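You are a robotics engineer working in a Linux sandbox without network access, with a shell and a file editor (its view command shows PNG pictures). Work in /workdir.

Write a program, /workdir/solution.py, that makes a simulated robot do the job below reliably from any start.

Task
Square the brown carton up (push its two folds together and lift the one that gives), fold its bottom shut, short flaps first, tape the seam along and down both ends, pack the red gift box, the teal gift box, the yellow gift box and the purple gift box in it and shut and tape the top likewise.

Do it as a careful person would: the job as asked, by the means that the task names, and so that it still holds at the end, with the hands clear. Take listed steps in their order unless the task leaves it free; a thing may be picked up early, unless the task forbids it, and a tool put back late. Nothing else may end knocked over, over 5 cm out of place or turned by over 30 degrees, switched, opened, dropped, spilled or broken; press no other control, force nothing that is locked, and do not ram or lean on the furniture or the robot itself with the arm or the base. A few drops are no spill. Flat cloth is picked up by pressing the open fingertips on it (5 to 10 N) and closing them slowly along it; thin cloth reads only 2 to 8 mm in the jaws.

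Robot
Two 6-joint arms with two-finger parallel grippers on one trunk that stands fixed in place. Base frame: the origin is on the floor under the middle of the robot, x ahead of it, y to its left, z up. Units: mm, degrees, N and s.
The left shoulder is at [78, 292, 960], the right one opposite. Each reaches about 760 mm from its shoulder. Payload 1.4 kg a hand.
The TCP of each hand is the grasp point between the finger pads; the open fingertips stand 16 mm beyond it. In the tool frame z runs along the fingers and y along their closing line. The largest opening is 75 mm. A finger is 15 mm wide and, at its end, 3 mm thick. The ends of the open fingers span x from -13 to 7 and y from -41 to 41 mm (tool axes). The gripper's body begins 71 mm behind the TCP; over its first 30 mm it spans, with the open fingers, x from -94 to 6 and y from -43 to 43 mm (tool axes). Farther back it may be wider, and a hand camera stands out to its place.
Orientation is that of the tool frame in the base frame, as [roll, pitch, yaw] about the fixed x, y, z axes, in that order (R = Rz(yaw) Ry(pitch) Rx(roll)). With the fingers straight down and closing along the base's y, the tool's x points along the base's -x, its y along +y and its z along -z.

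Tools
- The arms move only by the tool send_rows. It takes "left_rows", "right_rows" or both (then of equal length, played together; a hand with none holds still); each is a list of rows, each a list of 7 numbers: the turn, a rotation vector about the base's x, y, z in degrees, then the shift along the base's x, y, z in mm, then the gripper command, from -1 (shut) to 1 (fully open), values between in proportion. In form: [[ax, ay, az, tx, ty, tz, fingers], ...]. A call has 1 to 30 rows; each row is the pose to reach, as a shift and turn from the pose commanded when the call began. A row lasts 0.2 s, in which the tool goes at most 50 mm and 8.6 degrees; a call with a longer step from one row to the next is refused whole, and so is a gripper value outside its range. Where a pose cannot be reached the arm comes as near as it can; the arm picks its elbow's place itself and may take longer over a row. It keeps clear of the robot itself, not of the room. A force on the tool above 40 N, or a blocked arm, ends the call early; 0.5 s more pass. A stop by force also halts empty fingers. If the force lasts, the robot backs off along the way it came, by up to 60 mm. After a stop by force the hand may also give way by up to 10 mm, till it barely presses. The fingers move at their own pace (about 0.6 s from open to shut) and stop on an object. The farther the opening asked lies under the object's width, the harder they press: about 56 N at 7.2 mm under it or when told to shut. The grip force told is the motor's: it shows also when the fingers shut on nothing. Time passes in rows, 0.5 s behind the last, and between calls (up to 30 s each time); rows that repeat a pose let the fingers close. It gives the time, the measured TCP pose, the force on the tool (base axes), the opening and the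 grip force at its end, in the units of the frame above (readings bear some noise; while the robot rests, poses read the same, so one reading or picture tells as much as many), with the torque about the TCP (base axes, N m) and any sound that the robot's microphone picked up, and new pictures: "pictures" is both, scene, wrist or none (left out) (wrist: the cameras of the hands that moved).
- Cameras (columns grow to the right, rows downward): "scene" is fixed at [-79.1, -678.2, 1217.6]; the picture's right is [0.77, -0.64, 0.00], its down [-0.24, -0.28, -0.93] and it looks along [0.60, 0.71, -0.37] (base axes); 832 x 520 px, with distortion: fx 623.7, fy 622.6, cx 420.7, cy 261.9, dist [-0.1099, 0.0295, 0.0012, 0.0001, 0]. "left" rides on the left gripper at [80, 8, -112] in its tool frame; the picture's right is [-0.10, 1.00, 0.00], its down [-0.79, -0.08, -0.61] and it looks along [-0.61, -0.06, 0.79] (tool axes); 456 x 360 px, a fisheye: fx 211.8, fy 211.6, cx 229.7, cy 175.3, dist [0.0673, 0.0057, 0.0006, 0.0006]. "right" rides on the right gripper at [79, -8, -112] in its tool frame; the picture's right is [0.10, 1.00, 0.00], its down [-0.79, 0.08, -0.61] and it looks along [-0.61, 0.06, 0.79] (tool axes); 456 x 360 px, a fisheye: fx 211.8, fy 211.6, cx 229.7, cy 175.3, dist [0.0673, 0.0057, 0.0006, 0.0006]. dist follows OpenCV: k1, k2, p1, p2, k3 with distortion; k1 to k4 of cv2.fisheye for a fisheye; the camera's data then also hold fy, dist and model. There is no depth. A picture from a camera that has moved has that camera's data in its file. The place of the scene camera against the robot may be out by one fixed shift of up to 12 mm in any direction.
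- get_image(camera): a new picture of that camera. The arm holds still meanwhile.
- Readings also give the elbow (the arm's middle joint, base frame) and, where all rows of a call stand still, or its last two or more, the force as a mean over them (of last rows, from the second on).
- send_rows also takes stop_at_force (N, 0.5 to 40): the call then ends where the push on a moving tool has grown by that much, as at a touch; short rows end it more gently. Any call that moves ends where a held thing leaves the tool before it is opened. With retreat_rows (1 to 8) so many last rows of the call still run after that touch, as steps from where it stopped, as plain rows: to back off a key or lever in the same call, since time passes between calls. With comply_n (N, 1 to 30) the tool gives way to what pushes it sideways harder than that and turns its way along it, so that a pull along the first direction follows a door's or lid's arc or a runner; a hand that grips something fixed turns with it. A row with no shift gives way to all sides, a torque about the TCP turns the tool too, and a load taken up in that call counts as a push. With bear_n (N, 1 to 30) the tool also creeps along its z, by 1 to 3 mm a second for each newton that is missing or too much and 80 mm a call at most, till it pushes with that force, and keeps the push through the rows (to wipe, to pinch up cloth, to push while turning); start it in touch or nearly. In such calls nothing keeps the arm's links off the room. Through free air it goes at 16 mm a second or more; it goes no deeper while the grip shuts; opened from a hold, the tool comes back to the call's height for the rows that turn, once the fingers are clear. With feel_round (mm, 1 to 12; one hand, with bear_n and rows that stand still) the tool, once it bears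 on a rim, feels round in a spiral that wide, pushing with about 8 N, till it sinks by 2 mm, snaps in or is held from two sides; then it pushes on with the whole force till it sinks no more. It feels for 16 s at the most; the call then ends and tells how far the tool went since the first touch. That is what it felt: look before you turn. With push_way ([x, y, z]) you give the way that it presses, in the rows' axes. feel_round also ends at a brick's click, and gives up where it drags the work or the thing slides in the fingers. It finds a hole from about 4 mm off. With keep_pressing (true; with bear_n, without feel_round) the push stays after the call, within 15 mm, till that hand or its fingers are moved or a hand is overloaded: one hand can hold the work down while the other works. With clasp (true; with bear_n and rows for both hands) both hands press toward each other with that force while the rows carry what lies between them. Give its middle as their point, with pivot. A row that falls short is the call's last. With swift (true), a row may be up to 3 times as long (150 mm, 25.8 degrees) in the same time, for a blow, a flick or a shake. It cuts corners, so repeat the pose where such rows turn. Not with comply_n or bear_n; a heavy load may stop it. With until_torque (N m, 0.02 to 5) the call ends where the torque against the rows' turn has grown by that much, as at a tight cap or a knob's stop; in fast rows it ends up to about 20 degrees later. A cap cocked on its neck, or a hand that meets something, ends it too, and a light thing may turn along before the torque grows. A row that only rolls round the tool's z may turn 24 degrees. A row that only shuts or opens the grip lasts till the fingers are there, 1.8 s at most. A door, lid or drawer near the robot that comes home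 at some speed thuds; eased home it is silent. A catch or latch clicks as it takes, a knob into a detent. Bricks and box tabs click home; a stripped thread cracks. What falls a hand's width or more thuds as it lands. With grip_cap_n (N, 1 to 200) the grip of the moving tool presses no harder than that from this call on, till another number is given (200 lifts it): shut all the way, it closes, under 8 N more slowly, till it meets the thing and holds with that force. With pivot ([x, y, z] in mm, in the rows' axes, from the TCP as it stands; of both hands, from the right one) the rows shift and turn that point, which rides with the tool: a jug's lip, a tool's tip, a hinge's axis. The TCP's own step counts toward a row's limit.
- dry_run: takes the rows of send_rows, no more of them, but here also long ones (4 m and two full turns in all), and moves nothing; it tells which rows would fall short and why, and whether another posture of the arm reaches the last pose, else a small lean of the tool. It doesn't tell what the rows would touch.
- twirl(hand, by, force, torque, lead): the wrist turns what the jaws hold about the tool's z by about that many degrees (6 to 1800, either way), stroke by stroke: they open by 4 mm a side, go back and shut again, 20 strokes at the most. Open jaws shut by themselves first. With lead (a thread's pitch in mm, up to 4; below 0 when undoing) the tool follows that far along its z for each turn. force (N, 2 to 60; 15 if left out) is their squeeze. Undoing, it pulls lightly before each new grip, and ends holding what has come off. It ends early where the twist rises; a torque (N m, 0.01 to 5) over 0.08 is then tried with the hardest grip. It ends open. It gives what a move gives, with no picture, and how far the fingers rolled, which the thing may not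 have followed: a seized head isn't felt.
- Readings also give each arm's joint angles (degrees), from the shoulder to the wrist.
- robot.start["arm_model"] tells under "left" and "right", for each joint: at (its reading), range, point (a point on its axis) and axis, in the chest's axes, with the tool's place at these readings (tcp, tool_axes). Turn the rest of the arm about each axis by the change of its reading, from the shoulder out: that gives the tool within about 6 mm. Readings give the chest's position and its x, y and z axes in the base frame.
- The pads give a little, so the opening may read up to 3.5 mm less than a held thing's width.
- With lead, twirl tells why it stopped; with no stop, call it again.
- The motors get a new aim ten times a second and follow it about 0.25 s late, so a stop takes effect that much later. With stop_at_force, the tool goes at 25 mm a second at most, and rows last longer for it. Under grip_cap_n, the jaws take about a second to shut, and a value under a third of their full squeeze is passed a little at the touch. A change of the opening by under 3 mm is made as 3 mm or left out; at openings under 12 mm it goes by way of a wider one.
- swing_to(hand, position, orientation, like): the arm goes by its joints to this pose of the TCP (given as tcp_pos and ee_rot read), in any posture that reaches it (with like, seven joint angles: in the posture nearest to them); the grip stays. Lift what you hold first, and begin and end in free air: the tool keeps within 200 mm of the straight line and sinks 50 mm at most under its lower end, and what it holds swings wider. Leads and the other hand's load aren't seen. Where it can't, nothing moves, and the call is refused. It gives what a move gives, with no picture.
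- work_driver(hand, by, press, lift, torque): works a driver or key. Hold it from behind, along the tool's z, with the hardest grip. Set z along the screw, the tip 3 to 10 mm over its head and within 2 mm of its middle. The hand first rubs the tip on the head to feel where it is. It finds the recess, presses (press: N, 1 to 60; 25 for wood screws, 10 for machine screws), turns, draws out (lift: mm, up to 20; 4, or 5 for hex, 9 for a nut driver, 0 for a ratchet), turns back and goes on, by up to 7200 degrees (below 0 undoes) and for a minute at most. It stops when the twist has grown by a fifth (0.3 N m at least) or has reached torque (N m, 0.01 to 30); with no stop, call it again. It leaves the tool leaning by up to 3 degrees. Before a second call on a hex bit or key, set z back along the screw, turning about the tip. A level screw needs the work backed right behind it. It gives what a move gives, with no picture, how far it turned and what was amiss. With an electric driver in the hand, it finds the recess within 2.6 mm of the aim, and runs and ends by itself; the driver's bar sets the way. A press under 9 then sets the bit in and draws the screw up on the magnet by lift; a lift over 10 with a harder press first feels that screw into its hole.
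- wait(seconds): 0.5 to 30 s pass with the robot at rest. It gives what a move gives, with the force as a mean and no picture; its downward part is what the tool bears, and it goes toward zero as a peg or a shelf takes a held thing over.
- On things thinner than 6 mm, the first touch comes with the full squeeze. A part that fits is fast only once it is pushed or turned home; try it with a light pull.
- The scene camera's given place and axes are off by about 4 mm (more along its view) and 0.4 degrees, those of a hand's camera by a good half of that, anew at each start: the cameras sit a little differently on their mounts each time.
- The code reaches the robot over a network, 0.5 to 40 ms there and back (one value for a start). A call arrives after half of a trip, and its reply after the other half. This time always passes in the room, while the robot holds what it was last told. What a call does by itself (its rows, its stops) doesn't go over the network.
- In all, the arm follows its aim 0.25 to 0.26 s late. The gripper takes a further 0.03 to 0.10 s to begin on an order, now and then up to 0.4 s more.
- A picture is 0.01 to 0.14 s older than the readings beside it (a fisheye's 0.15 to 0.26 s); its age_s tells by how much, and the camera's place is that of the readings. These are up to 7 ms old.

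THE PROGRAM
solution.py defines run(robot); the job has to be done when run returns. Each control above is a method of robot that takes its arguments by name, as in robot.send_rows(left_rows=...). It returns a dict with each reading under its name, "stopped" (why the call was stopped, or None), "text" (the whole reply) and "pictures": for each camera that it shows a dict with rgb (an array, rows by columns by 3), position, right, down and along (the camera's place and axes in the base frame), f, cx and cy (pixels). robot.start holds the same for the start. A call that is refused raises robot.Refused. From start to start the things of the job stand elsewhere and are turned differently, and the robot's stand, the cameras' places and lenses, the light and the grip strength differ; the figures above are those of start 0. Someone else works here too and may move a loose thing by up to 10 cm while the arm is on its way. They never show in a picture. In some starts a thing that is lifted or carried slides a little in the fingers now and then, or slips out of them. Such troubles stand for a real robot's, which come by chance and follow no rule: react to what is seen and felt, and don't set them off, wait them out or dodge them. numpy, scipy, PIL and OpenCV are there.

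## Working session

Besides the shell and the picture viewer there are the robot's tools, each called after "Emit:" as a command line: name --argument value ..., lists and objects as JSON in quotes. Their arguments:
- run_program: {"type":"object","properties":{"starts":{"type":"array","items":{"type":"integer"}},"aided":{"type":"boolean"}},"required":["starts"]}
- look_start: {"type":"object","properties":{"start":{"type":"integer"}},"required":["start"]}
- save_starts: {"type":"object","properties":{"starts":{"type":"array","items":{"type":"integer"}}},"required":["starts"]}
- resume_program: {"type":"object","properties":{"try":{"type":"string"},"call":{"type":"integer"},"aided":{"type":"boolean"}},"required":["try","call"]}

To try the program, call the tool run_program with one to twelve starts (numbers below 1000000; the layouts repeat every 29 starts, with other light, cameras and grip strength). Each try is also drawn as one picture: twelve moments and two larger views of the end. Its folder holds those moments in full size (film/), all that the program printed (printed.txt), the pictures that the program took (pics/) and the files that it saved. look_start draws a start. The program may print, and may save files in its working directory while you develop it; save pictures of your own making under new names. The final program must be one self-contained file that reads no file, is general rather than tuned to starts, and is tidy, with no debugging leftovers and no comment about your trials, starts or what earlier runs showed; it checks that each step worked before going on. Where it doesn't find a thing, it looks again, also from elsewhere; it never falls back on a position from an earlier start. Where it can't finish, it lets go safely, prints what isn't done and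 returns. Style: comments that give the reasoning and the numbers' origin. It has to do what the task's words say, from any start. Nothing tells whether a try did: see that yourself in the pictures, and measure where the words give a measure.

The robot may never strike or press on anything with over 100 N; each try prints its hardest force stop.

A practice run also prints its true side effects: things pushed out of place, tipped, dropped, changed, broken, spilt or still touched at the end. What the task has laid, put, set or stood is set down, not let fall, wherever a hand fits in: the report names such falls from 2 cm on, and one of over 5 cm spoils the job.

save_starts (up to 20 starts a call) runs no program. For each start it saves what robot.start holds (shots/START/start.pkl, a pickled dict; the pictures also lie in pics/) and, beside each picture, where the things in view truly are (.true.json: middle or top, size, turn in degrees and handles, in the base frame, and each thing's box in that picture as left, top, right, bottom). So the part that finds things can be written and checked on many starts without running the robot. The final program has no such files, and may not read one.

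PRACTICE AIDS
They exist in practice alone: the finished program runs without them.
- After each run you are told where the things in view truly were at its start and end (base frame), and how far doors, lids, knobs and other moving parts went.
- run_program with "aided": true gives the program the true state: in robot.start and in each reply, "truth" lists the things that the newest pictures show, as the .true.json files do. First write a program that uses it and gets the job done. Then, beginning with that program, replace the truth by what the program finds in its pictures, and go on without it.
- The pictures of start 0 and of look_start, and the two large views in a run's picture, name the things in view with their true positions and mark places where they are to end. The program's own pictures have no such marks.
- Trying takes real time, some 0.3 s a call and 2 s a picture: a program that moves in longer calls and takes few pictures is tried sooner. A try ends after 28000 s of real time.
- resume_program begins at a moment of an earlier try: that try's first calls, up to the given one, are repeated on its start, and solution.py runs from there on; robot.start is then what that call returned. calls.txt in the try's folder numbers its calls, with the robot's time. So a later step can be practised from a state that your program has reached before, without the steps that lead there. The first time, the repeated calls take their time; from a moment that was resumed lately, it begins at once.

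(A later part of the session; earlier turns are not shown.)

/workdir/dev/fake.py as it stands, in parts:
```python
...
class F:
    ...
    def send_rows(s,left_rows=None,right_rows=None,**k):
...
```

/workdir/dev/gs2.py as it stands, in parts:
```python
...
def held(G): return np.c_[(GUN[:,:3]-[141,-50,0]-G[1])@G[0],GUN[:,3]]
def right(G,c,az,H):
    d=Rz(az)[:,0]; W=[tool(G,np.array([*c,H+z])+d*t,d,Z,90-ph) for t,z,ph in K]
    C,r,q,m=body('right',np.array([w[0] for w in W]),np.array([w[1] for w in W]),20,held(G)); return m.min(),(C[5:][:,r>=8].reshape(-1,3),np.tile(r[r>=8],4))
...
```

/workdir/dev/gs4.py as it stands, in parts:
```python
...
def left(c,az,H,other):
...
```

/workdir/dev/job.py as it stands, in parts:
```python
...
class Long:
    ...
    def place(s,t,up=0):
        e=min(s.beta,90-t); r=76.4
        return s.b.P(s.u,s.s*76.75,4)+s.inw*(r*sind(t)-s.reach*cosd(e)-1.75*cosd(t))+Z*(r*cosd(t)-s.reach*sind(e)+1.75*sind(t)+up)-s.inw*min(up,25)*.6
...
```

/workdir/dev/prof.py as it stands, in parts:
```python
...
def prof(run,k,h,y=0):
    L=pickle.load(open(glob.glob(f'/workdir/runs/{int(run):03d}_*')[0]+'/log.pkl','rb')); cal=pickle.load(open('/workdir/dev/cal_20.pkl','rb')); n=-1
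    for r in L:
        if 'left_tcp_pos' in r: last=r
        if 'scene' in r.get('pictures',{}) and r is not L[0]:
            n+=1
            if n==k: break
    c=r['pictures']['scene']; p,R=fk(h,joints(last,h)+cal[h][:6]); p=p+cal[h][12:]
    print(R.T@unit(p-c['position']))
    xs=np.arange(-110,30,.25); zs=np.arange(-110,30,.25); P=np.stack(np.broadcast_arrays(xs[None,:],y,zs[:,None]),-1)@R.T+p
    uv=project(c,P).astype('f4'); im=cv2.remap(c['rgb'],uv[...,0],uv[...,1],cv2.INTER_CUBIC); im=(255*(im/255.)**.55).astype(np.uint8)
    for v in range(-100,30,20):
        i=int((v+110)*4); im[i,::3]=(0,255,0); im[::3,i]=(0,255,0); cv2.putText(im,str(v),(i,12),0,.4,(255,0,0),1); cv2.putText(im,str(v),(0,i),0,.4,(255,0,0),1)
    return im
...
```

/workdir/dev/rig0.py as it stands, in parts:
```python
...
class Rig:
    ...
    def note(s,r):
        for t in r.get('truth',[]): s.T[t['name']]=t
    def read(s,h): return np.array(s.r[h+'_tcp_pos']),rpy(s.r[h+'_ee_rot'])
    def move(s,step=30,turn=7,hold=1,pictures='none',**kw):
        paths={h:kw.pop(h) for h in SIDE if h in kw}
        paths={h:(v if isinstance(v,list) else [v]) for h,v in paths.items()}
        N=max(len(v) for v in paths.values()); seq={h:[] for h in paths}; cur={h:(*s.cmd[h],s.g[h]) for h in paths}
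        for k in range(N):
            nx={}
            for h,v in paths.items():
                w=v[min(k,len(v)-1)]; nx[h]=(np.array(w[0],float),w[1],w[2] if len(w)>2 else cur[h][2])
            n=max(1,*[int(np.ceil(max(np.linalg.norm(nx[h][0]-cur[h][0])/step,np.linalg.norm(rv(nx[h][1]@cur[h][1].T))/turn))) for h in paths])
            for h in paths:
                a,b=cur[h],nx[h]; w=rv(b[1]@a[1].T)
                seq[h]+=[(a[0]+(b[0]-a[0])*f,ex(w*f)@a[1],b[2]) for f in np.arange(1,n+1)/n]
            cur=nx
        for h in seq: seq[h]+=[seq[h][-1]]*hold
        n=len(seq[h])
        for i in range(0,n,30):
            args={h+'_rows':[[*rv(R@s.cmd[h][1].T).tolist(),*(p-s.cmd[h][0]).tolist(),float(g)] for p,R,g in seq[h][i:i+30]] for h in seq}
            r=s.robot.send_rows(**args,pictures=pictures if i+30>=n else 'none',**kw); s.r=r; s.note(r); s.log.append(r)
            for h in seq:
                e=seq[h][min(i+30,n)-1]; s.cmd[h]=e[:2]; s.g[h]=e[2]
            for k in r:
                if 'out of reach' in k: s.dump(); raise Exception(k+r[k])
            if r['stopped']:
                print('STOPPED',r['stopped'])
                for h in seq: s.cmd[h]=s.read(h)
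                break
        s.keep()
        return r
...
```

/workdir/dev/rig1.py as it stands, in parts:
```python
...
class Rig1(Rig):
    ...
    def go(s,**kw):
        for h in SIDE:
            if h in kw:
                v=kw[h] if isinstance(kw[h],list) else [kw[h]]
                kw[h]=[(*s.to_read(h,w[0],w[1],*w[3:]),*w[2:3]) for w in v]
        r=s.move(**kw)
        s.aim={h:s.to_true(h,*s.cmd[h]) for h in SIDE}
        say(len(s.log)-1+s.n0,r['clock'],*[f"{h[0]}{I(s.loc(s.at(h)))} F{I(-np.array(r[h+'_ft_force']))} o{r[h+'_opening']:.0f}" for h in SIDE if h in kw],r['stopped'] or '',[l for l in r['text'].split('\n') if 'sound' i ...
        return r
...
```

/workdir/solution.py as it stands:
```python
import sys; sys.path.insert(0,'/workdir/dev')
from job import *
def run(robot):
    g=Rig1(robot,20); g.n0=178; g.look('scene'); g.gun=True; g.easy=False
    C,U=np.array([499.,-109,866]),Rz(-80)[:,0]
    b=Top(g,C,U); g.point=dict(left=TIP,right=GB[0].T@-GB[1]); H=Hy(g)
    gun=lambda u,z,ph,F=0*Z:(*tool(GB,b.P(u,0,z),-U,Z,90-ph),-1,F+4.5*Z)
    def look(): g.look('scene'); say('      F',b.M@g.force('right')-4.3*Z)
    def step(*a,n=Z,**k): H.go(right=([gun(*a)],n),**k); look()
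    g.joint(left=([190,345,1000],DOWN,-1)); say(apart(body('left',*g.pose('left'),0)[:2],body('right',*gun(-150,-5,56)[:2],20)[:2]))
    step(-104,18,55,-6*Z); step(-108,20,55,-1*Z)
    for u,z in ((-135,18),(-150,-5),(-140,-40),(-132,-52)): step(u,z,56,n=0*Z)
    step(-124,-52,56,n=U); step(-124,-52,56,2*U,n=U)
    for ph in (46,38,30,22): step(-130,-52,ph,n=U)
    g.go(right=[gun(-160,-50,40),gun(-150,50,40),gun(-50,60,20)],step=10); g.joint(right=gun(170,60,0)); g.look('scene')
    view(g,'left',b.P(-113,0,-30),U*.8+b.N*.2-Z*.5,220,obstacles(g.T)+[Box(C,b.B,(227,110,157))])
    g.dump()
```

```bash
mkdir -p /workdir/src && cd /workdir/src && cat > a_geometry.py <<'E'
from collections import namedtuple

import cv2
import numpy as np
from scipy.ndimage import map_coordinates
from scipy.optimize import least_squares
from scipy.spatial.transform import Rotation

# ---------------------------------------------------------------- geometry (mm, degrees, N)

X, Y, Z = np.eye(3)
ZERO = np.zeros(3)
TABLE = 740.0


class Trouble(Exception):
    """A step did not go as planned."""


def sind(a):
    return np.sin(np.radians(a))


def cosd(a):
    return np.cos(np.radians(a))


def norm(v):
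    return np.linalg.norm(v, axis=-1)


def unit(v):
    v = np.asarray(v, float)
    return v / norm(v)[..., None]


def wrap(a, period=360):
    return (a + period / 2) % period - period / 2


def angle(a, b):
    return np.degrees(np.arccos(np.clip((unit(a) * unit(b)).sum(-1), -1, 1)))


def heading(v):
    return np.degrees(np.arctan2(v[1], v[0]))


def turn(rotvec):
    return Rotation.from_rotvec(rotvec, degrees=True).as_matrix()


def rotvec(R):
    return Rotation.from_matrix(R).as_rotvec(degrees=True)


def about(axis, a):
    """Turn about the base's axis number 0, 1 or 2; a may be an array."""
    i, j = (axis + 1) % 3, (axis + 2) % 3
    R = np.zeros(np.shape(a) + (3, 3))
    R[..., axis, axis] = 1
    R[..., i, i] = R[..., j, j] = cosd(a)
    R[..., j, i], R[..., i, j] = sind(a), -sind(a)
    return R


def yawed(a):
    return about(2, a)


def frame(z, x):
    """The orientation with this z axis whose x axis comes nearest to x."""
    z = unit(z)
    x = unit(x - z * np.dot(x, z))
    return np.array([x, np.cross(z, x), z]).T


class Block:
    """A cuboid, for keeping clear of things."""

    def __init__(self, centre, axes, size):
        self.centre, self.axes, self.half = np.array(centre, float), axes, np.array(size) / 2

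    def distance(self, points):
        d = np.abs((points - self.centre) @ self.axes) - self.half
        return norm(np.maximum(d, 0)) + np.minimum(d.max(-1), 0)


# ---------------------------------------------------------------- the arms' model

# Links and ranges as robot.start["arm_model"] gives them; its third joint is a dummy.
SIDE = {"left": -1, "right": 1}
OTHER = {"left": "right", "right": "left"}
LOW = np.array([-148, -88, 20, -88, 2, -118.0])  # the elbow is straight at 14
HIGH = np.array([173, 118, 175, 88, 178, 118.0])
UPPER_ARM, FOREARM, WRIST = np.array([0, 0, 264.0]), np.array([-60, 0, 245.0]), np.array([0.25, 0, 74.26])
HAND = np.array([44, 0, 166.0])  # from the last joint to the TCP
STIFFNESS = np.array([80, 80, 80, 10, 10, 10.0])  # N m per radian: motor torque over the joint's lag
TIP = np.array([0, 0, 16.0])
DOWN = np.diag([-1.0, 1, -1])


def shoulder(h):
    return np.array([60, -300.0 * SIDE[h], 960])


def chain(h, q):
    """For joint angles (..., 6): points on the joints, their axes, the TCP and its orientation."""
    s = SIDE[h]
    base = yawed(s * q[..., 0])
    upper, fore, wrist = (base @ about(1, q[..., 1:k].sum(-1)) for k in (2, 3, 4))
    R = wrist @ about(0, s * (q[..., 4] - 90)) @ yawed(s * q[..., 5])
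    links = [0 * base[..., 0], 20.26 * base[..., 0], upper @ UPPER_ARM, fore @ FOREARM, wrist @ WRIST, 0 * base[..., 0]]
    points = shoulder(h) + np.cumsum(np.stack(links, -2), -2)
    axes = np.stack([s * base[..., 2]] + [base[..., 1]] * 3 + [s * wrist[..., 0], s * R[..., 2]], -2)
    return points, axes, points[..., 5, :] + R @ HAND, R


def forward(h, q):
    return chain(h, q)[2:]


def inverse(h, p, R):
    """Joint angles for TCP poses, and how far they stay from the limits (below 0: out of reach)."""
    s = SIDE[h]
    c = p - R @ HAND - shoulder(h)
    swing = np.degrees(np.arctan2(c[..., 1], c[..., 0]))
    M = yawed(-swing) @ R
    pitch = wrap(np.degrees(np.arctan2(M[..., 0, 2], M[..., 2, 2])) - 110) + 110
    w = about(1, pitch) @ WRIST
    out, up = np.hypot(c[..., 0], c[..., 1]) - 20.26 - w[..., 0], c[..., 2] - w[..., 2]
    a, b, d = norm(UPPER_ARM), norm(FOREARM), np.hypot(out, up)
    bend = np.arccos(np.clip((d * d - a * a - b * b) / (2 * a * b), -1, 1))
    lift = np.degrees(np.arctan2(out, up) - np.arctan2(b * np.sin(bend), a + b * np.cos(bend)))
    elbow = np.degrees(bend + np.arctan2(-FOREARM[0], FOREARM[2]))
    lean = -np.degrees(np.arcsin(np.clip(M[..., 1, 2], -1, 1)))
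    roll = np.degrees(np.arctan2(M[..., 1, 0], M[..., 1, 1]))
    q = np.stack([s * swing, lift, elbow, pitch - lift - elbow, 90 + s * lean, s * roll], -1)
    return q, np.minimum(np.minimum(q - LOW, HIGH - q).min(-1), (a + b - d) / 2)


def jacobian(h, q, point):
    """Motion of a tool point (m) and turn of the tool per radian of each joint, one joint a row."""
    points, axes, p, R = chain(h, q)
    return np.hstack([np.cross(axes, p + R @ point - points) / 1000, axes])


def hand_balls(h, opening):
    """The hand as balls (x, y, z, radius) in the tool frame, fingertips first.

    The fingers are wedges with a hollow -x side that thicken from 3 to 25 mm; then come the
    gripper's plate, its motor, and the camera on its bracket."""
    balls = []
    for z, back, thick in ((13, -6, 3), (4, -12, 4), (-6, -19, 7), (-16, -27, 10), (-29, -37, 16), (-42, -50, 22), (-57, -78, 25)):
        r = max(thick / 2, 3)
        across = np.linspace(back, 6 - r, int((6 - r - back) / max(1.3 * r, 7)) + 1 + (z < 10))
        balls += [(x, s * (opening + thick) / 2, z, r) for x in across for s in (-1, 1)]
    balls += [(x, y, -78, 11) for x in (-84, -64, -44, -24, -4) for y in (-34, 0, 34)] + [(-82, 0, -96, 14)]
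    balls += [(-44, 0, z, 31) for z in (-108, -137, -166)]
    balls += [(5, 0, -130, 12), (30, 0, -135, 12), (55, 0, -135, 12), (86, -8 * SIDE[h], -120, 20)]
    return np.array(balls, float)


TIPS, FINGERS = 12, len(hand_balls("left", 0)) - 23  # balls of the last 25 mm, and of the whole fingers


def body(h, q, opening=0, held=()):
    """Hand, held thing and arm as balls (..., n, 4) in the base frame."""
    points, axes, p, R = chain(h, q)
    hand = np.vstack([hand_balls(h, opening), *held])
    _, root, elbow, wrist, last, _ = np.moveaxis(points, -2, 0)
    motor = SIDE[h] * axes[..., 4, :]
    arm = [last - 72 * motor, last - 40 * motor, (last + wrist) / 2]
    arm += [wrist + f * (elbow - wrist) for f in np.arange(6) / 5] + [elbow + f * (root - elbow) for f in (0.25, 0.5)]
    centres = np.concatenate([p[..., None, :] + hand[:, :3] @ np.swapaxes(R, -1, -2), np.stack(arm, -2)], -2)
    radii = np.r_[hand[:, 3], 35, 33, 33, 36, 34, 34, 34, 34, 42, 38, 38]
    return np.concatenate([centres, np.broadcast_to(radii[:, None], centres.shape[:-1] + (1,))], -1)


def clearance(balls, blocks):
    gaps = [(b.distance(balls[..., :3]) - balls[..., 3]).min(-1) for b in blocks]
    return np.min(gaps + [np.full(balls.shape[:-2], 999.0)], 0)


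def gap(a, b):
    """Least distance between two bodies; the thin fingertips are left out."""
    a, b = (v[..., v.reshape(-1, *v.shape[-2:])[0, :, 3] >= 5, :] for v in (a, b))
    square = (a[..., :, None, :3] ** 2).sum(-1) + (b[..., None, :, :3] ** 2).sum(-1)
    square = square - 2 * a[..., :3] @ np.swapaxes(b[..., :3], -1, -2)
    return (np.sqrt(np.maximum(square, 0)) - a[..., :, None, 3] - b[..., None, :, 3]).min((-1, -2))


def shortfall(value, want):
    return np.maximum(0, want - value) ** 2


def spread_orientations():
    """Tool orientations 5 degrees apart in direction (down to slightly up) and 12 in roll."""
    k = np.arange(900) + 0.5
    z, a = k / 720 - 1, k * 137.508
    directions = np.c_[np.sqrt(1 - z * z) * cosd(a), np.sqrt(1 - z * z) * sind(a), z]
    return np.concatenate([frame(d, np.array([-1, 0, -1.01])) @ yawed(np.arange(0, 360, 12)) for d in directions])


ORIENTATIONS = spread_orientations()
JITTER = turn(np.random.default_rng(0).normal(0, 3.5, (200, 3)) * (np.arange(200) > 0)[:, None])

# A place on a planned path: where the tool point is, how the hand has turned since the path's
# start, and the blocks to keep clear of there: all of the hand, and all but its fingers.
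Stop = namedtuple("Stop", "at turn blocks near", defaults=(np.eye(3), (), ()))
Choice = namedtuple("Choice", "R cost room balls")


def rank(h, stops, prefer, among=ORIENTATIONS, point=TIP, opening=0, want=12, other=None, keep=800):
    """Orientations for a path, best first: liked by prefer, well in reach and clear of things."""
    cost = prefer(among)
    among, cost = among[cost < cost.min() + 200], cost[cost < cost.min() + 200]
    solved = [inverse(h, s.at - s.turn @ among @ point, s.turn @ among) for s in stops]
    margin = np.min([m for _, m in solved], 0)
    cost = cost + shortfall(margin, 16) / 15 + 5 * shortfall(margin, 7)
    best = np.argsort(cost)[:keep]
    balls = np.stack([body(h, q[best], opening) for q, _ in solved], 1)
    room = np.min([np.minimum(clearance(balls[:, k, TIPS:], s.blocks), clearance(balls[:, k, FINGERS:], s.near))
                   for k, s in enumerate(stops)], 0)
    if other is not None:
        room = np.minimum(room, gap(balls, other).min(1) - 12)
    cost = cost[best] + shortfall(room, want) / 8
    order = np.argsort(cost)
    return Choice(among[best][order], cost[order], np.minimum(room, margin[best] - 4)[order], balls[order])


def choose(h, stops, prefer, **options):
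    rough = rank(h, stops, prefer, **options)
    fine = rank(h, stops, prefer, **dict(options, among=JITTER @ rough.R[0]))
    note('choose', h, fine.cost[0], fine.room[0], fine.R[0].T[[0, 2]].round(2).tolist())  # DEV
    if fine.room[0] < -3:
        raise Trouble(f"the {h} hand finds no room to work")
    return fine.R[0]


def choose_both(left, right, want=28):
    """From two rankings over paths played together, the best pair that keeps the arms apart."""
    total = left.cost[:150, None] + right.cost[:150]
    best = (np.inf,)
    for i, j in zip(*np.unravel_index(np.argsort(total, axis=None)[:2500], total.shape)):
        if total[i, j] >= best[0]:
            break
        apart = gap(left.balls[i], right.balls[j]).min()
        best = min(best, (total[i, j] + shortfall(apart, want) / 8, i, j, apart))
    _, i, j, apart = best
    note('both', best, left.room[i], right.room[j], left.R[i].T[[0, 2]].round(2).tolist(), right.R[j].T[[0, 2]].round(2).tolist())  # DEV
    if min(left.room[i], right.room[j], apart - 12) < -3:
        raise Trouble("the two hands find no room to work together")
    return {"left": left.R[i], "right": right.R[j]}
E
cat > b_motion.py <<'E'
# ---------------------------------------------------------------- moving the arms

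# Where a hand is to be: its tool point `point` at `at`, turned as R, with the jaws `opening` mm
# apart (None: as they are), pushing with `force`.
Way = namedtuple("Way", "at R opening force point", defaults=(None, ZERO, TIP))
ROOM = [Block((700, 0, TABLE - 100), np.eye(3), (1000, 3000, 200)),
        Block((50, 0, 865), np.eye(3), (250, 870, 90)),  # the plate that carries the arms
        Block((400, 530, 1000), np.eye(3), (2000, 200, 2000))]  # the room's left wall


def together(moments):
    """[{hand: way}, ...] -> {hand: [way, ...]}"""
    return {h: [m[h] for m in moments] for h in moments[0]}


class Arms:
    """Moves the hands in true coordinates.

    The joints are springs, so a push is made by aiming each joint beyond its place by torque over
    stiffness. What friction and sag leave over is learnt from the readings as the move goes on."""

    def __init__(self, robot):
        self.robot, self.reply = robot, robot.start
        self.offset = {h: np.zeros(6) for h in SIDE}  # true joint angle minus reading
        self.shift = {h: ZERO for h in SIDE}  # true place minus the model's
        self.opening = {h: self.reply[h + "_opening"] for h in SIDE}
        self.held = {h: () for h in SIDE}  # balls in the tool frame
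        self.load = {h: (ZERO, 0.0) for h in SIDE}  # centre in the tool frame, weight
        self.heard = []
        self.sent, self.way, self.learnt = {}, {}, {}
        for h in SIDE:
            self.take_stock(h)

    def reading(self, h):
        R = Rotation.from_euler("xyz", self.reply[h + "_ee_rot"], degrees=True).as_matrix()
        return np.array(self.reply[h + "_tcp_pos"]), R

    def joints(self, h):
        return inverse(h, *self.reading(h))[0] + self.offset[h]

    def pose(self, h):
        p, R = forward(h, self.joints(h))
        return p + self.shift[h], R

    def at(self, h):
        p, R = self.pose(h)
        return p + R @ self.way[h].point

    def width(self, h):
        return self.reply[h + "_opening"]

    def body(self, h, q=None, opening=None):
        opening = self.width(h) if opening is None else opening
        return body(h, self.joints(h) if q is None else q, opening, self.held[h]) + [*self.shift[h], 0]

    def solve(self, h, way):
        return inverse(h, way.at - way.R @ way.point - self.shift[h], way.R)

    def take_stock(self, h):
        self.sent[h] = inverse(h, *self.reading(h))[0]
        self.way[h] = Way(*self.pose(h), point=ZERO)
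        self.learnt[h] = np.zeros(6)

    def torque(self, h, q, point, force):
        centre, weight = self.load[h]
        return jacobian(h, q, point)[:, :3] @ force + jacobian(h, q, centre)[:, 2] * weight

    def push(self, h):
        """The force with which the tool point presses, from the joints' lag, weighted by their friction."""
        q, point = self.joints(h), self.way[h].point
        torque = np.radians(self.sent[h] + self.offset[h] - q) * STIFFNESS - self.torque(h, q, point, ZERO)
        return np.linalg.lstsq(jacobian(h, q, point)[:, :3] / STIFFNESS[:, None], torque / STIFFNESS, rcond=None)[0]

    def command(self, h, way):
        q, margin = self.solve(h, way)
        if margin < -8:
            raise Trouble(f"a place is out of the {h} hand's reach")
        q = q + np.degrees(self.torque(h, q, way.point, way.force) / STIFFNESS)
        return np.clip(q - self.offset[h] + self.learnt[h], LOW + 1, HIGH - 1)

    def take(self, reply):
        self.reply = reply
        self.heard.append(str(reply.get("heard", "")))
        self.log()  # DEV

    def play(self, tracks, **options):
        """Send {hand: rows of six joint angles and the opening}."""
        for first in range(0, max(map(len, tracks.values())), 30):
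            rows = {}
            for h, track in tracks.items():
                part = track[first:first + 30]
                (p0, R0), (p, R) = forward(h, self.sent[h]), forward(h, part[:, :6])
                rows[h + "_rows"] = np.c_[rotvec(R @ R0.T), p - p0, part[:, 6] / 37.5 - 1].tolist()
                self.sent[h], self.opening[h] = part[-1, :6], part[-1, 6]
            self.take(self.robot.send_rows(**rows, pictures="none", **options))
            reason = self.reply["stopped"] or next((key for key in self.reply if "out of reach" in key), None)
            if reason:
                self.regain()
                raise Trouble(f"a move was cut short: {reason}")

    def regain(self):
        """Rows count from the robot's own aim, which a stop changes; swing_to sets it to a known one."""
        for h in SIDE:
            self.take_stock(h)
        for h in SIDE:
            p, R = forward(h, self.sent[h])
            try:
                self.take(self.robot.swing_to(hand=h, position=p.tolist(), like=np.insert(self.sent[h], 2, 0).tolist(),
                                              orientation=Rotation.from_matrix(R).as_euler("xyz", degrees=True).tolist()))
            except self.robot.Refused:
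                continue

    def rows_between(self, h, a, b, pace):
        (p0, R0), (p1, R1) = forward(h, a), forward(h, b)
        return int(max(norm(p1 - p0) / pace, norm(rotvec(R1 @ R0.T)) / min(pace / 2, 6.5), np.abs(b - a).max() / 9)) + 1

    def go(self, paths, pace=15, learn=0.0, free=None, dwell=1, **options):
        """Straight moves through {hand: way or list of ways}, `pace` mm a row.

        Afterwards the share `learn` of the miss is added to later aims, except along free[hand],
        the direction in which the thing touched sets the place."""
        paths = {h: [w] if isinstance(w, Way) else w for h, w in paths.items()}
        tracks = {h: [] for h in paths}
        last = {h: self.sent[h] for h in paths}
        for goals in zip(*paths.values()):
            goals = dict(zip(paths, goals))
            count = max(self.rows_between(h, last[h], self.command(h, w), pace) for h, w in goals.items())
            for h, b in goals.items():
                a = self.way[h]
                a = a._replace(at=a.at + a.R @ (b.point - a.point), point=b.point)
                jump, spin = last[h] - self.command(h, a), rotvec(b.R @ a.R.T)
                if b.opening is not None:
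                    self.opening[h] = b.opening
                for f in np.arange(1, count + 1) / count:
                    way = b._replace(at=a.at + f * (b.at - a.at), R=turn(f * spin) @ a.R, force=a.force + f * (b.force - a.force))
                    last[h] = self.command(h, way) + (1 - f) * jump
                    tracks[h].append([*last[h], self.opening[h]])
                self.way[h] = b
        self.play({h: np.array(t + t[-1:] * dwell) for h, t in tracks.items()}, **options)
        for h in paths if learn else ():
            way, normal = self.way[h], (free or {}).get(h, ZERO)
            miss = way.at - self.at(h)
            miss = np.r_[(miss - normal * (miss @ normal)) / 1000, np.radians(rotvec(way.R @ self.pose(h)[1].T))]
            step = np.linalg.solve(jacobian(h, self.joints(h), way.point).T, miss)
            self.learnt[h] = np.clip(self.learnt[h] + learn * np.degrees(step), -9, 9)

    def settle(self, paths, within=2.0, **options):
        """Go, and correct until the hands are where they should be."""
        for _ in range(3):
            self.go(paths, learn=0.85, **options)
            paths = {h: self.way[h] for h in paths}
            if max(norm(w.at - self.at(h)) for h, w in paths.items()) < within:
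                break

    def relax(self, *hands):
        for h in hands or SIDE:
            self.learnt[h] = np.zeros(6)

    def wait(self, seconds):
        self.take(self.robot.wait(seconds=seconds))

    def route(self, h, a, b, opening, blocks, other):
        """A path in joint space by two random via points: (cost, least room, its joints)."""
        rng, f = np.random.default_rng(0), np.linspace(0, 1, 9)[1:, None]

        def judge(vias):
            knots = np.concatenate([np.broadcast_to(a, vias[:, :1].shape), vias, np.broadcast_to(b, vias[:, :1].shape)], 1)
            q = (knots[:, :-1, None] + f * np.diff(knots, axis=1)[:, :, None]).reshape(len(vias), -1, 6)
            balls = self.body(h, q, opening)
            room = np.minimum(clearance(balls, blocks), gap(balls, other) - 10)
            stride = np.abs(np.diff(knots, axis=1) * [1, 1, 1, 0.6, 0.6, 0.5]).max(-1)
            cost = ((shortfall(room, 30) / 60 + shortfall(room, 8) + 1) * np.repeat(stride + 3, 8, 1)).sum(1)
            k = cost.argmin()
            return cost[k], room[k].min(), vias[k], knots[k], room[k]

        straight = a + np.outer([1 / 3, 2 / 3], b - a)
        raised = [np.array([a, b]) + [0, -lift, 0, 0, 0, 0] for lift in (6, 12, 20, 30)]
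        best = judge(straight[None])
        if best[1] < 25:
            best = judge(np.clip([straight, *raised], LOW + 4, HIGH - 4))
            for spread in (16, 12, 8, 6, 4, 25, 12, 6):
                if spread == 25 and best[1] > 8:
                    break
                noise = rng.normal(0, spread, (40, 2, 6)) * (np.arange(40) > 0)[:, None, None]
                best = judge(np.clip(best[2] + noise, LOW + 4, HIGH - 4))
        return best[0], best[1] - min(best[4][-1], self.room(h, a, opening, blocks, other), 6), best[3]

    def room(self, h, q, opening, blocks, other):
        balls = self.body(h, q, opening)
        return min(clearance(balls, blocks), gap(balls, other) - 10)

    def travel(self, goals, blocks, pace=42):
        """Free moves to {hand: way} that keep clear of the blocks and of the other arm."""
        self.relax(*goals)
        start = {h: self.joints(h) for h in SIDE}
        end = {h: np.clip(self.solve(h, w)[0], LOW + 2, HIGH - 2) for h, w in goals.items()}
        wide = {h: max(self.width(h), w.opening or 0) for h, w in goals.items()}
        plans = []
        for order in {tuple(goals), tuple(goals)[::-1]} if len(goals) > 1 else [tuple(goals)]:
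            now, plan = dict(start), {}
            for h in order:
                plan[h] = self.route(h, start[h], end[h], wide[h], blocks, self.body(OTHER[h], now[OTHER[h]]))
                now[h] = end[h]
            plans.append(plan)
        plan = min(plans, key=lambda p: (sum(r[0] for r in p.values()), tuple(p)))
        note('travel', {h: (round(r[0]), round(r[1])) for h, r in plan.items()})  # DEV
        if min(r[1] for r in plan.values()) < -4:
            raise Trouble("no free way for the hands")
        tracks = {}
        for h, (_, _, knots) in plan.items():
            self.way[h] = goals[h]
            knots = [self.sent[h]] + [self.command(h, Way(*self.true_pose(h, q), point=ZERO)) for q in (*knots[1:3], end[h])]
            legs = [np.linspace(a, b, self.rows_along(h, a, b, pace) + 1)[1:] for a, b in zip(knots, knots[1:])]
            opening = self.opening[h] if goals[h].opening is None else goals[h].opening
            tracks[h] = np.vstack(legs + [knots[-1]])
            tracks[h] = np.c_[tracks[h], np.full(len(tracks[h]), opening)]
        if len(tracks) == 2:  # both at once where that keeps them apart too
            count = max(map(len, tracks.values()))
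            both = {h: t[np.minimum(np.arange(count), len(t) - 1)] for h, t in tracks.items()}
            apart = gap(*(self.body(h, t[:, :6] + self.offset[h], wide[h]) for h, t in both.items()))
            if apart.min() > min(40, apart[0] - 1, apart[-1] - 1):
                return self.play(both)
        for h, track in tracks.items():
            self.play({h: track})

    def true_pose(self, h, q):
        p, R = forward(h, q)
        return p + self.shift[h], R

    def rows_along(self, h, a, b, pace):
        p, R = forward(h, np.linspace(a, b, 9))
        spin = norm(rotvec(R[1:] @ np.swapaxes(R[:-1], 1, 2))).max()
        return int(8 * max(norm(np.diff(p, axis=0)).max() / pace, spin / min(pace / 4, 8))) + 1
E
cat > /workdir/dev/build.py <<'E'
"build.py [final|dev] : concatenates src/*.py (and dev/harness.py + dev/exp.py) into solution.py"
import sys,glob,re
mode=sys.argv[1] if len(sys.argv)>1 else 'dev'
src='\n\n'.join(open(f).read() for f in sorted(glob.glob('/workdir/src/[a-z]_*.py')))
if mode=='final':
    src='\n'.join(l for l in src.split('\n') if not l.rstrip().endswith('# DEV'))
    open('/workdir/solution.py','w').write(src)
else:
    open('/workdir/dev/lib.py','w').write("import os\nos.environ['OMP_NUM_THREADS']=os.environ['OPENBLAS_NUM_THREADS']='1'\n"+src+'\n\n'+open('/workdir/dev/harness.py').read())
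    open('/workdir/solution.py','w').write(open('/workdir/dev/lib.py').read()+'\n\n'+open('/workdir/dev/exp.py').read())
E
cd /workdir; grep -n "heard" -r runs/054_start20/printed.txt runs/054_start20/say.txt | head -3; sed -n 70,80p runs/054_start20/calls.txt | cut -c1-200; python3 - <<'E'
import sys; sys.path.insert(0,'/workdir/dev')
import pickle
L=pickle.load(open('/workdir/runs/054_start20/log.pkl','rb'))
for r in L:
    if 'heard' in r: print(r['heard'], list(r.keys())); break
print([t for t in L[1]['truth'] if 'flap' in t['name']][:3])
E
```

```text
runs/054_start20/say.txt:42:207 392.7 r(164,7,66) F(-2,0,5) o22  ['heard: snap']
70 188.8 s get_image
71 191.1 s send_rows
72 191.1 s get_image
73 193.5 s send_rows
74 193.5 s get_image
75 195.0 s send_rows
76 196.5 s send_rows
77 197.9 s send_rows
78 198.0 s get_image
79 203.7 s send_rows
80 205.2 s send_rows
snap ['stopped', 'text', 'clock', 'left_tcp_pos', 'left_ee_rot', 'left_ft_force', 'left_torque', 'left_opening', 'left_grip_force', 'left_joint angles', 'left_elbow', 'right_tcp_pos', 'right_ee_rot', 'right_ft_force', 'right_torque', 'right_opening', 'right_grip_force', 'right_joint angles', 'right_elbow', "right joints allow a turn about the tool's z of", 'chest position', 'chest axes', 'heard', 'truth', 'pictures']
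[{'name': 'brown carton left bottom flap', 'centre': [487.0, -37.0, 911.0], 'handles': [[516.0, -61.0, 909.0]], 'moves': 'turns', 'axis': [0.98, 0.19, 0.0], 'pivot': [479.0, 1.0, 913.0], 'now': 93.2, 'shut_open': [90.0, 0.0]}, {'name': 'brown carton back bottom flap', 'centre': [537.0, -101.0, 917.0], 'handles': [[514.0, -142.0, 917.0]], 'moves': 'turns', 'axis': [0.18, -0.98, 0.0], 'pivot': [575.0, -95.0, 917.0], 'now': 90.4, 'shut_open': [90.0, 0.0]}, {'name': 'brown carton front bottom flap', 'centre': [461.0, -117.0, 917.0], 'handles': [[484.0, -76.0, 917.0]], 'moves': 'turns', 'axis': [-0.18, 0.98, 0.0], 'pivot': [424.0, -124.0, 917.0], 'now': 90.2, 'shut_open': [90.0, 0.0]}]
```

```bash
cd /workdir; ls runs/029_start20; cat runs/027_start20/solution.py 2>/dev/null | head -60; echo ------; cat runs/028_start20/solution.py 2>/dev/null; echo -----; cat runs/029_start20/solution.py 2>/dev/null; cut -c1-150 runs/029_start20/say.txt | head -70
```

```text
calls.txt
film
film.png
log.pkl
pics
printed.txt
say.txt
solution.py
import sys; sys.path.insert(0,'/workdir/dev')
from job import *
def run(robot):
    g=Rig1(robot,20); g.n0=27; o=np.array([484.26,-129.78,0]); Rc=Rz(-82); W=lambda u,v,z:o+Rc@[u,v,z]
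    O=obstacles(load_start(20)[1],(460,-529,-10))
    U=Rc[:,0]; V=Rc[:,1]; g.loc=lambda p:Rc.T@(p-o)
    arc=lambda a,v=-35,out=0:W(110+(150+out)*cosd(a),v,743.5+(150+out)*sind(a))
    pt=np.array([0,-37.5,16]); g.point=dict(g.point,right=pt); tr=lambda p,R,*a:(p-R@pt,R,*a)
    R0=frame(Rc@(-.65,.2,-1),-V); R1=Rc@frame((-.68,.21,-.7),(-.14,-.98,-.15)); RR=lambda a:ex(rv(R1@R0.T)*np.clip((a-15)/45,0,1))@R0
    sweep=[Box(W(40,0,830),Rc,(540,254,130))]
    RL,*e=choose('left',[W(0,-125,743),W(60,-125,743),W(0,-140,790)],lambda G:ang(G[:,:,2],Rc@(0,.7,-1))**2/100+ang(G[:,:,0],-U)**2/1000,O+sweep,want=8); say((Rc.T@RL).T.round(2).tolist(),e)
    def to(a0,a1,F=0,**k):
        g.go(right=[tr(arc(a,out=-8)-4*Z*cosd(a),RR(a),1,-F*(U*sind(a)-Z*cosd(a))) for a in np.linspace(a0,a1,max(2,int(abs(a1-a0)/8)))],step=7,hold=2,**k); g.look('right')
    g.joint(left=tip(W(0,-140,810),RL,-1),right=tr(W(270,-35,820),R0,1))
    A=dict(left=tip(W(0,-140,770),RL,-1),right=tr(W(270,-35,800),R0,1)); g.go(**A,step=15); g.settle(1,**A)
    g.go(left=tip(W(0,-140,750),RL,-1),right=tr(W(270,-35,741),R0,1),step=10,hold=2)
    g.go(left=tip(W(0,-119,750),RL,-1),step=4)
    g.go(left=tip(W(0,-119,743),RL,-1,-3*Z),step=3)
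    g.go(left=tip(W(0,-119,743),RL,-1,-9*Z),step=5)
    g.go(right=tr(W(252,-35,740),R0,1,-3*U),step=4)
    to(0,90,1.5)
    o=o+U*60
    g.go(left=tip(W(0,-119,743),RL,-1,-9*Z+5*U),right=tr(arc(90,out=-8),RR(90),1,-1*U),step=8)
    g.go(left=tip(W(0,-119,743),RL,-1,-9*Z)); g.look('right')
    if 'brown carton inside' in g.T: o=carton_pose(g)[0]
    to(90,135,1.5); g.r=robot.wait(seconds=10); g.log.append(g.r); to(135,70)
    g.go(left=tip(W(0,-125,743),RL,-1),step=10);g.go(left=tip(W(0,-150,790),RL,-1),step=10); g.joint(left=tip(W(-170,-160,920),RL,-1),right=tr(W(230,-60,900),RR(70),-1)); g.point=dict(g.point,right=TIP); g.look('scene'); g.loc=lambda p:p
    if not g.T: return
    C,B=box_pose(g); say(C,B.round(2).tolist())
    roll(g,C,unit(B[:,0]*[1,1,0]),78.5,127,C[:2],O)
    g.dump()
------
import sys; sys.path.insert(0,'/workdir/dev')
from job import *
def run(robot):
    g=Rig1(robot,20); g.n0=37; o=np.array([487,-129,0]); Rc=Rz(-82); W=lambda u,v,z:o+Rc@[u,v,z]
    O=obstacles(load_start(20)[1],(460,-529,-10))
    U=Rc[:,0]; V=Rc[:,1]; g.loc=lambda p:Rc.T@(p-o)
    arc=lambda a,v=-35,out=0:W(110+(150+out)*cosd(a),v,743.5+(150+out)*sind(a))
    pt=np.array([0,-37.5,16]); g.point=dict(g.point,right=pt); tr=lambda p,R,*a:(p-R@pt,R,*a)
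    R0=frame(Rc@(-.65,.2,-1),-V); R1=Rc@frame((-.68,.21,-.7),(-.14,-.98,-.15)); RR=lambda a:ex(rv(R1@R0.T)*np.clip((a-15)/45,0,1))@R0
    sweep=[Box(W(40,0,830),Rc,(540,254,130))]
    RL=Rc@frame((.27,.65,-.71),(-.93,0,-.36))
    def to(a0,a1,F=0,**k):
        g.go(right=[tr(arc(a,out=-8)-4*Z*cosd(a),RR(a),1,-F*(U*sind(a)-Z*cosd(a))) for a in np.linspace(a0,a1,max(2,int(abs(a1-a0)/8)))],step=7,hold=2,**k); g.look('right')
    to(90,102,1.5); to(102,30)
    g.go(left=tip(W(0,-125,743),RL,-1),step=10); g.go(left=tip(W(0,-130,768),RL,-1),step=10); g.go(left=tip(W(0,-85,763),RL,-1),step=10); g.go(left=tip(W(0,-85,743),RL,-1,-8*Z),step=6)
    o=o+U*60
    g.go(left=tip(W(0,-85,743),RL,-1,-8*Z+4*U),right=tr(arc(30,out=-8),RR(30),1),step=8)
    g.go(left=tip(W(0,-85,743),RL,-1,-9*Z)); g.look('right')
    if 'brown carton inside' in g.T: o2,Rc=carton_pose(g); say(o2-o); o=o2; U=Rc[:,0]
    to(30,135,1.5); g.r=robot.wait(seconds=10); g.log.append(g.r); to(135,70)
    g.go(left=[tip(W(0,-85,743),RL,-1),tip(W(0,-85,770),RL,-1)],step=10);g.go(left=tip(W(0,-150,790),RL,-1),step=10); g.joint(left=tip(W(-170,-160,920),RL,-1),right=tr(W(230,-60,900),RR(70),-1)); g.point=dict(g.point,right=TIP); g.look('scene'); g.loc=lambda p:p
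    if not g.T: return
    C,B=box_pose(g); say(C,B.round(2).tolist())
    roll(g,C,unit(B[:,0]*[1,1,0]),78.5,127,C[:2],O)
    g.dump()
-----
import sys; sys.path.insert(0,'/workdir/dev')
from job import *
def run(robot):
    g=Rig1(robot,20); g.n0=37; o=np.array([487,-129,0]); Rc=Rz(-82); W=lambda u,v,z:o+Rc@[u,v,z]
    O=obstacles(load_start(20)[1],(460,-529,-10))
    U=Rc[:,0]; V=Rc[:,1]; g.loc=lambda p:Rc.T@(p-o)
    arc=lambda a,v=-35,out=0:W(110+(150+out)*cosd(a),v,743.5+(150+out)*sind(a))
    pt=np.array([0,-37.5,16]); g.point=dict(g.point,right=pt); tr=lambda p,R,*a:(p-R@pt,R,*a)
    R0=frame(Rc@(-.65,.2,-1),-V); R1=Rc@frame((-.68,.21,-.7),(-.14,-.98,-.15)); RR=lambda a:ex(rv(R1@R0.T)*np.clip((a-15)/45,0,1))@R0
    sweep=[Box(W(40,0,830),Rc,(540,254,130))]
    RL=Rc@frame((.27,.65,-.71),(-.93,0,-.36))
    def to(a0,a1,F=0,**k):
        g.go(right=[tr(arc(a,out=-8)-4*Z*cosd(a),RR(a),1,-F*(U*sind(a)-Z*cosd(a))) for a in np.linspace(a0,a1,max(2,int(abs(a1-a0)/8)))],step=7,hold=2,**k); g.look('right')
    to(90,102,1.5); to(102,30)
    g.go(left=tip(W(0,-125,743),RL,-1),step=10); g.go(left=tip(W(0,-130,768),RL,-1),step=10); g.go(left=tip(W(0,-85,763),RL,-1),step=10); g.go(left=tip(W(0,-85,743),RL,-1,-8*Z),step=6)
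    o=o+U*60
    g.go(left=tip(W(0,-85,743),RL,-1,-8*Z+4*U),right=tr(arc(30,out=-8),RR(30),1),step=8)
    g.go(left=tip(W(0,-85,743),RL,-1,-9*Z)); g.look('right')
    if 'brown carton inside' in g.T: o2,Rc=carton_pose(g); say(o2-o); o=o2; U=Rc[:,0]
    to(30,135,1.5); g.r=robot.wait(seconds=10); g.log.append(g.r); to(135,70)
    g.go(left=[tip(W(0,-85,743),RL,-1),tip(W(0,-85,770),RL,-1)],step=10);g.go(left=tip(W(0,-150,790),RL,-1),step=10); g.joint(left=tip(W(-170,-160,920),RL,-1),right=tr(W(230,-60,900),RR(70),-1)); g.point=dict(g.point,right=TIP); g.look('scene'); g.loc=lambda p:p
    if not g.T: return
    C,B=box_pose(g); say(C,B.round(2).tolist())
    roll(g,C,unit(B[:,0]*[1,1,0]),78.5,127,C[:2],O)
    g.dump()
state restored
38 108.6 r(83,-33,880) F[-0.3  1.5 -0.8] o75  
    BBF=0.0 BTF=0.0 BW=77.1 FBF=-0.1 FTF=0.0 LBF=0.1 LTF=0.0 LW=102.9 RBF=-0.0 RTF=-0.0 RW=102.9 [ 487 -129  742]y-82.0t0
41 116.7 r(230,-35,812) F[-0.5 -0.4 -1.6] o75  
    BBF=0.0 BTF=0.0 BW=136.1 FBF=-0.1 LBF=0.1 LW=43.9 RBF=-0.0 RTF=-0.0 RW=43.9 [ 487 -129  742]y-82.0t0
43 118.8 l(2,-124,749) F[ 2.3 -0.3 -2.5] o0  
44 120.1 l(-3,-130,762) F[-0.2  0.   0.4] o0  
45 121.9 l(0,-90,760) F[ 2.2 -0.4 -1.5] o0  
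46 125.2 l(-6,-93,746) F[  5.3  -1.2 -12.2] o0  
eased left 1.0
eased right 0.0
47 128.3 l(17,-90,747) F[ 1.4 -1.9 -8.4] o0 r(230,-35,815) F[-0.7 -0.4 -1.2] o75  
eased left 1.0
48 129.4 l(14,-88,747) F[ 0.8  1.9 -9.3] o0  
    BBF=0.3 BW=140.6 FBF=-0.0 LBF=0.1 LW=39.4 RBF=-0.0 RTF=-0.0 RW=39.4 [ 511 -144  742]y-83.0t0
[16.02 44.86  0.  ]
51 142.1 r(16,-33,846) F[-0.2  2.3 -2.9] o75  
    BBF=0.3 BTF=0.0 BW=45.0 FBF=-0.0 FTF=0.0 LBF=0.1 LW=135.0 RBF=-6.0 RTF=-0.0 RW=135.0 [ 511 -144  742]y-83.0t0
55 159.9 r(158,-34,875) F[-0.2  0.  -1. ] o75  
    BBF=0.3 BTF=0.0 BW=87.8 FBF=-0.0 FTF=0.0 LBF=0.1 LTF=0.0 LW=92.2 RBF=-1.0 RTF=-0.0 RW=92.2 [ 511 -143  742]y-83.0t0
57 162.8 l(-3,-88,763) F[ 0.9 -0.3 -0.5] o0  
58 164.9 l(-3,-150,783) F[0.6 0.2 0.4] o0  
eased right 5.0
59 167.5 l(-165,-157,927) F[ 2.2 -0.4 -1.2] o0 r(226,-58,900) F[-0.4 -1.1  0.4] o0  
    BBF=0.3 BTF=0.0 BW=87.8 FBF=-0.0 LBF=0.1 LW=92.2 RBF=-1.0 RTF=-0.0 RW=92.2 [ 511 -143  742]y-83.0t0
[ 510.5 -140.   819. ] [[0.12, 0.99, -0.0], [-0.99, 0.12, -0.0], [0.0, 0.0, 1.0]]
90 left [[-0.28, 0.04, -0.96], [0.9, 0.36, -0.25]] [ 7.  1. 17.]
90 right [[-0.7, -0.59, 0.41], [-0.65, 0.76, -0.02]] [1016.    4.   -3.]
80 left [[0.51, -0.74, -0.43], [0.66, 0.66, -0.36]] [ 6.  1. 10.]
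80 right [[-0.69, -0.55, 0.47], [-0.66, 0.75, -0.07]] [3. 6. 7.]
70 left [[0.54, -0.76, -0.37], [0.62, 0.65, -0.44]] [ 1.  6. 12.]
70 right [[-0.68, -0.61, 0.4], [-0.69, 0.71, -0.09]] [ 0.  8. 14.]
61 180.8 l(494,0,897) F[ 1.5 -2.4 -1.2] o0 r(530,-282,894) F[-2.7 -0.1 -5.3] o0  
62 182.5 l(495,-8,825) F[ 3.  -3.3 -2.1] o0 r(527,-271,824) F[-2.  -0.2 -4.7] o0  
63 183.5 l(495,-8,820) F[ 2.4 -2.7 -2. ] o0 r(526,-271,817) F[-2.5 -0.5 -3.9] o0  
64 185.2 l(498,-21,817) F[ 4.  -5.4 -3.6] o0 r(527,-258,816) F[-1.3  1.6 -2.8] o0  
65 187.1 l(499,-22,817) F[ 3.6 -8.4 -2.9] o0 r(527,-257,818) F[-2.7  5.3 -5.4] o0  
    BBF=0.3 BTF=0.0 BW=88.8 FBF=-0.0 FTF=0.0 LBF=0.1 LTF=0.0 LW=91.2 RBF=-1.0 RTF=-0.0 RW=91.2 [ 511 -143  742]y-83.0t0
67 190.7 l(472,-45,895) F[ 0.1 -2.5 -0.3] o0 r(494,-245,893) F[-4.6  0.1 -1. ] o0  
    BBF=0.3 BTF=0.0 BW=55.9 FBF=0.2 FTF=0.8 LBF=0.1 LTF=0.0 LW=124.1 RBF=-1.0 RTF=-0.0 RW=124.1 [ 484 -171  783]y-82.0t22
69 193.4 l(451,-50,906) F[-0.8 -1.1 -0.3] o0 r(469,-243,912) F[-1.9  0.2  0.2] o0  
    BBF=0.3 BTF=0.0 BW=90.6 FBF=0.2 FTF=0.8 LBF=0.1 LTF=0.0 LW=89.4 RBF=-1.0 RTF=-0.0 RW=89.4 [ 479 -166  742]y-80.0t0
eased left 2.0
71 197.4 l(496,-44,871) F[ 0.5 -1.6 -0.9] o0 r(515,-234,906) F[ 1.   2.6 -5.1] o0  
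    BBF=0.3 BTF=0.0 BW=93.2 FBF=0.2 FTF=1.3 LBF=0.1 LTF=0.0 LW=86.8 RBF=-1.0 RTF=-0.0 RW=86.8 [ 488 -164  743]y-77.0t1
eased left 0.0
73 198.8 l(498,-30,868) F[-0.1 -0.9 -0.9] o0 r(519,-242,905) F[ 1.6  0.9 -4.9] o0  
74 200.3 l(497,-5,862) F[-0.  -0.2  0.1] o0 r(526,-271,888) F[-1.3  0.3 -1.1] o0  
    BBF=0.3 BTF=0.0 BW=118.9 LBF=0.1 LTF=0.0 LW=61.1 RBF=-1.0 RTF=-0.0 RW=61.1 [ 489 -164  742]y-77.0t0
```

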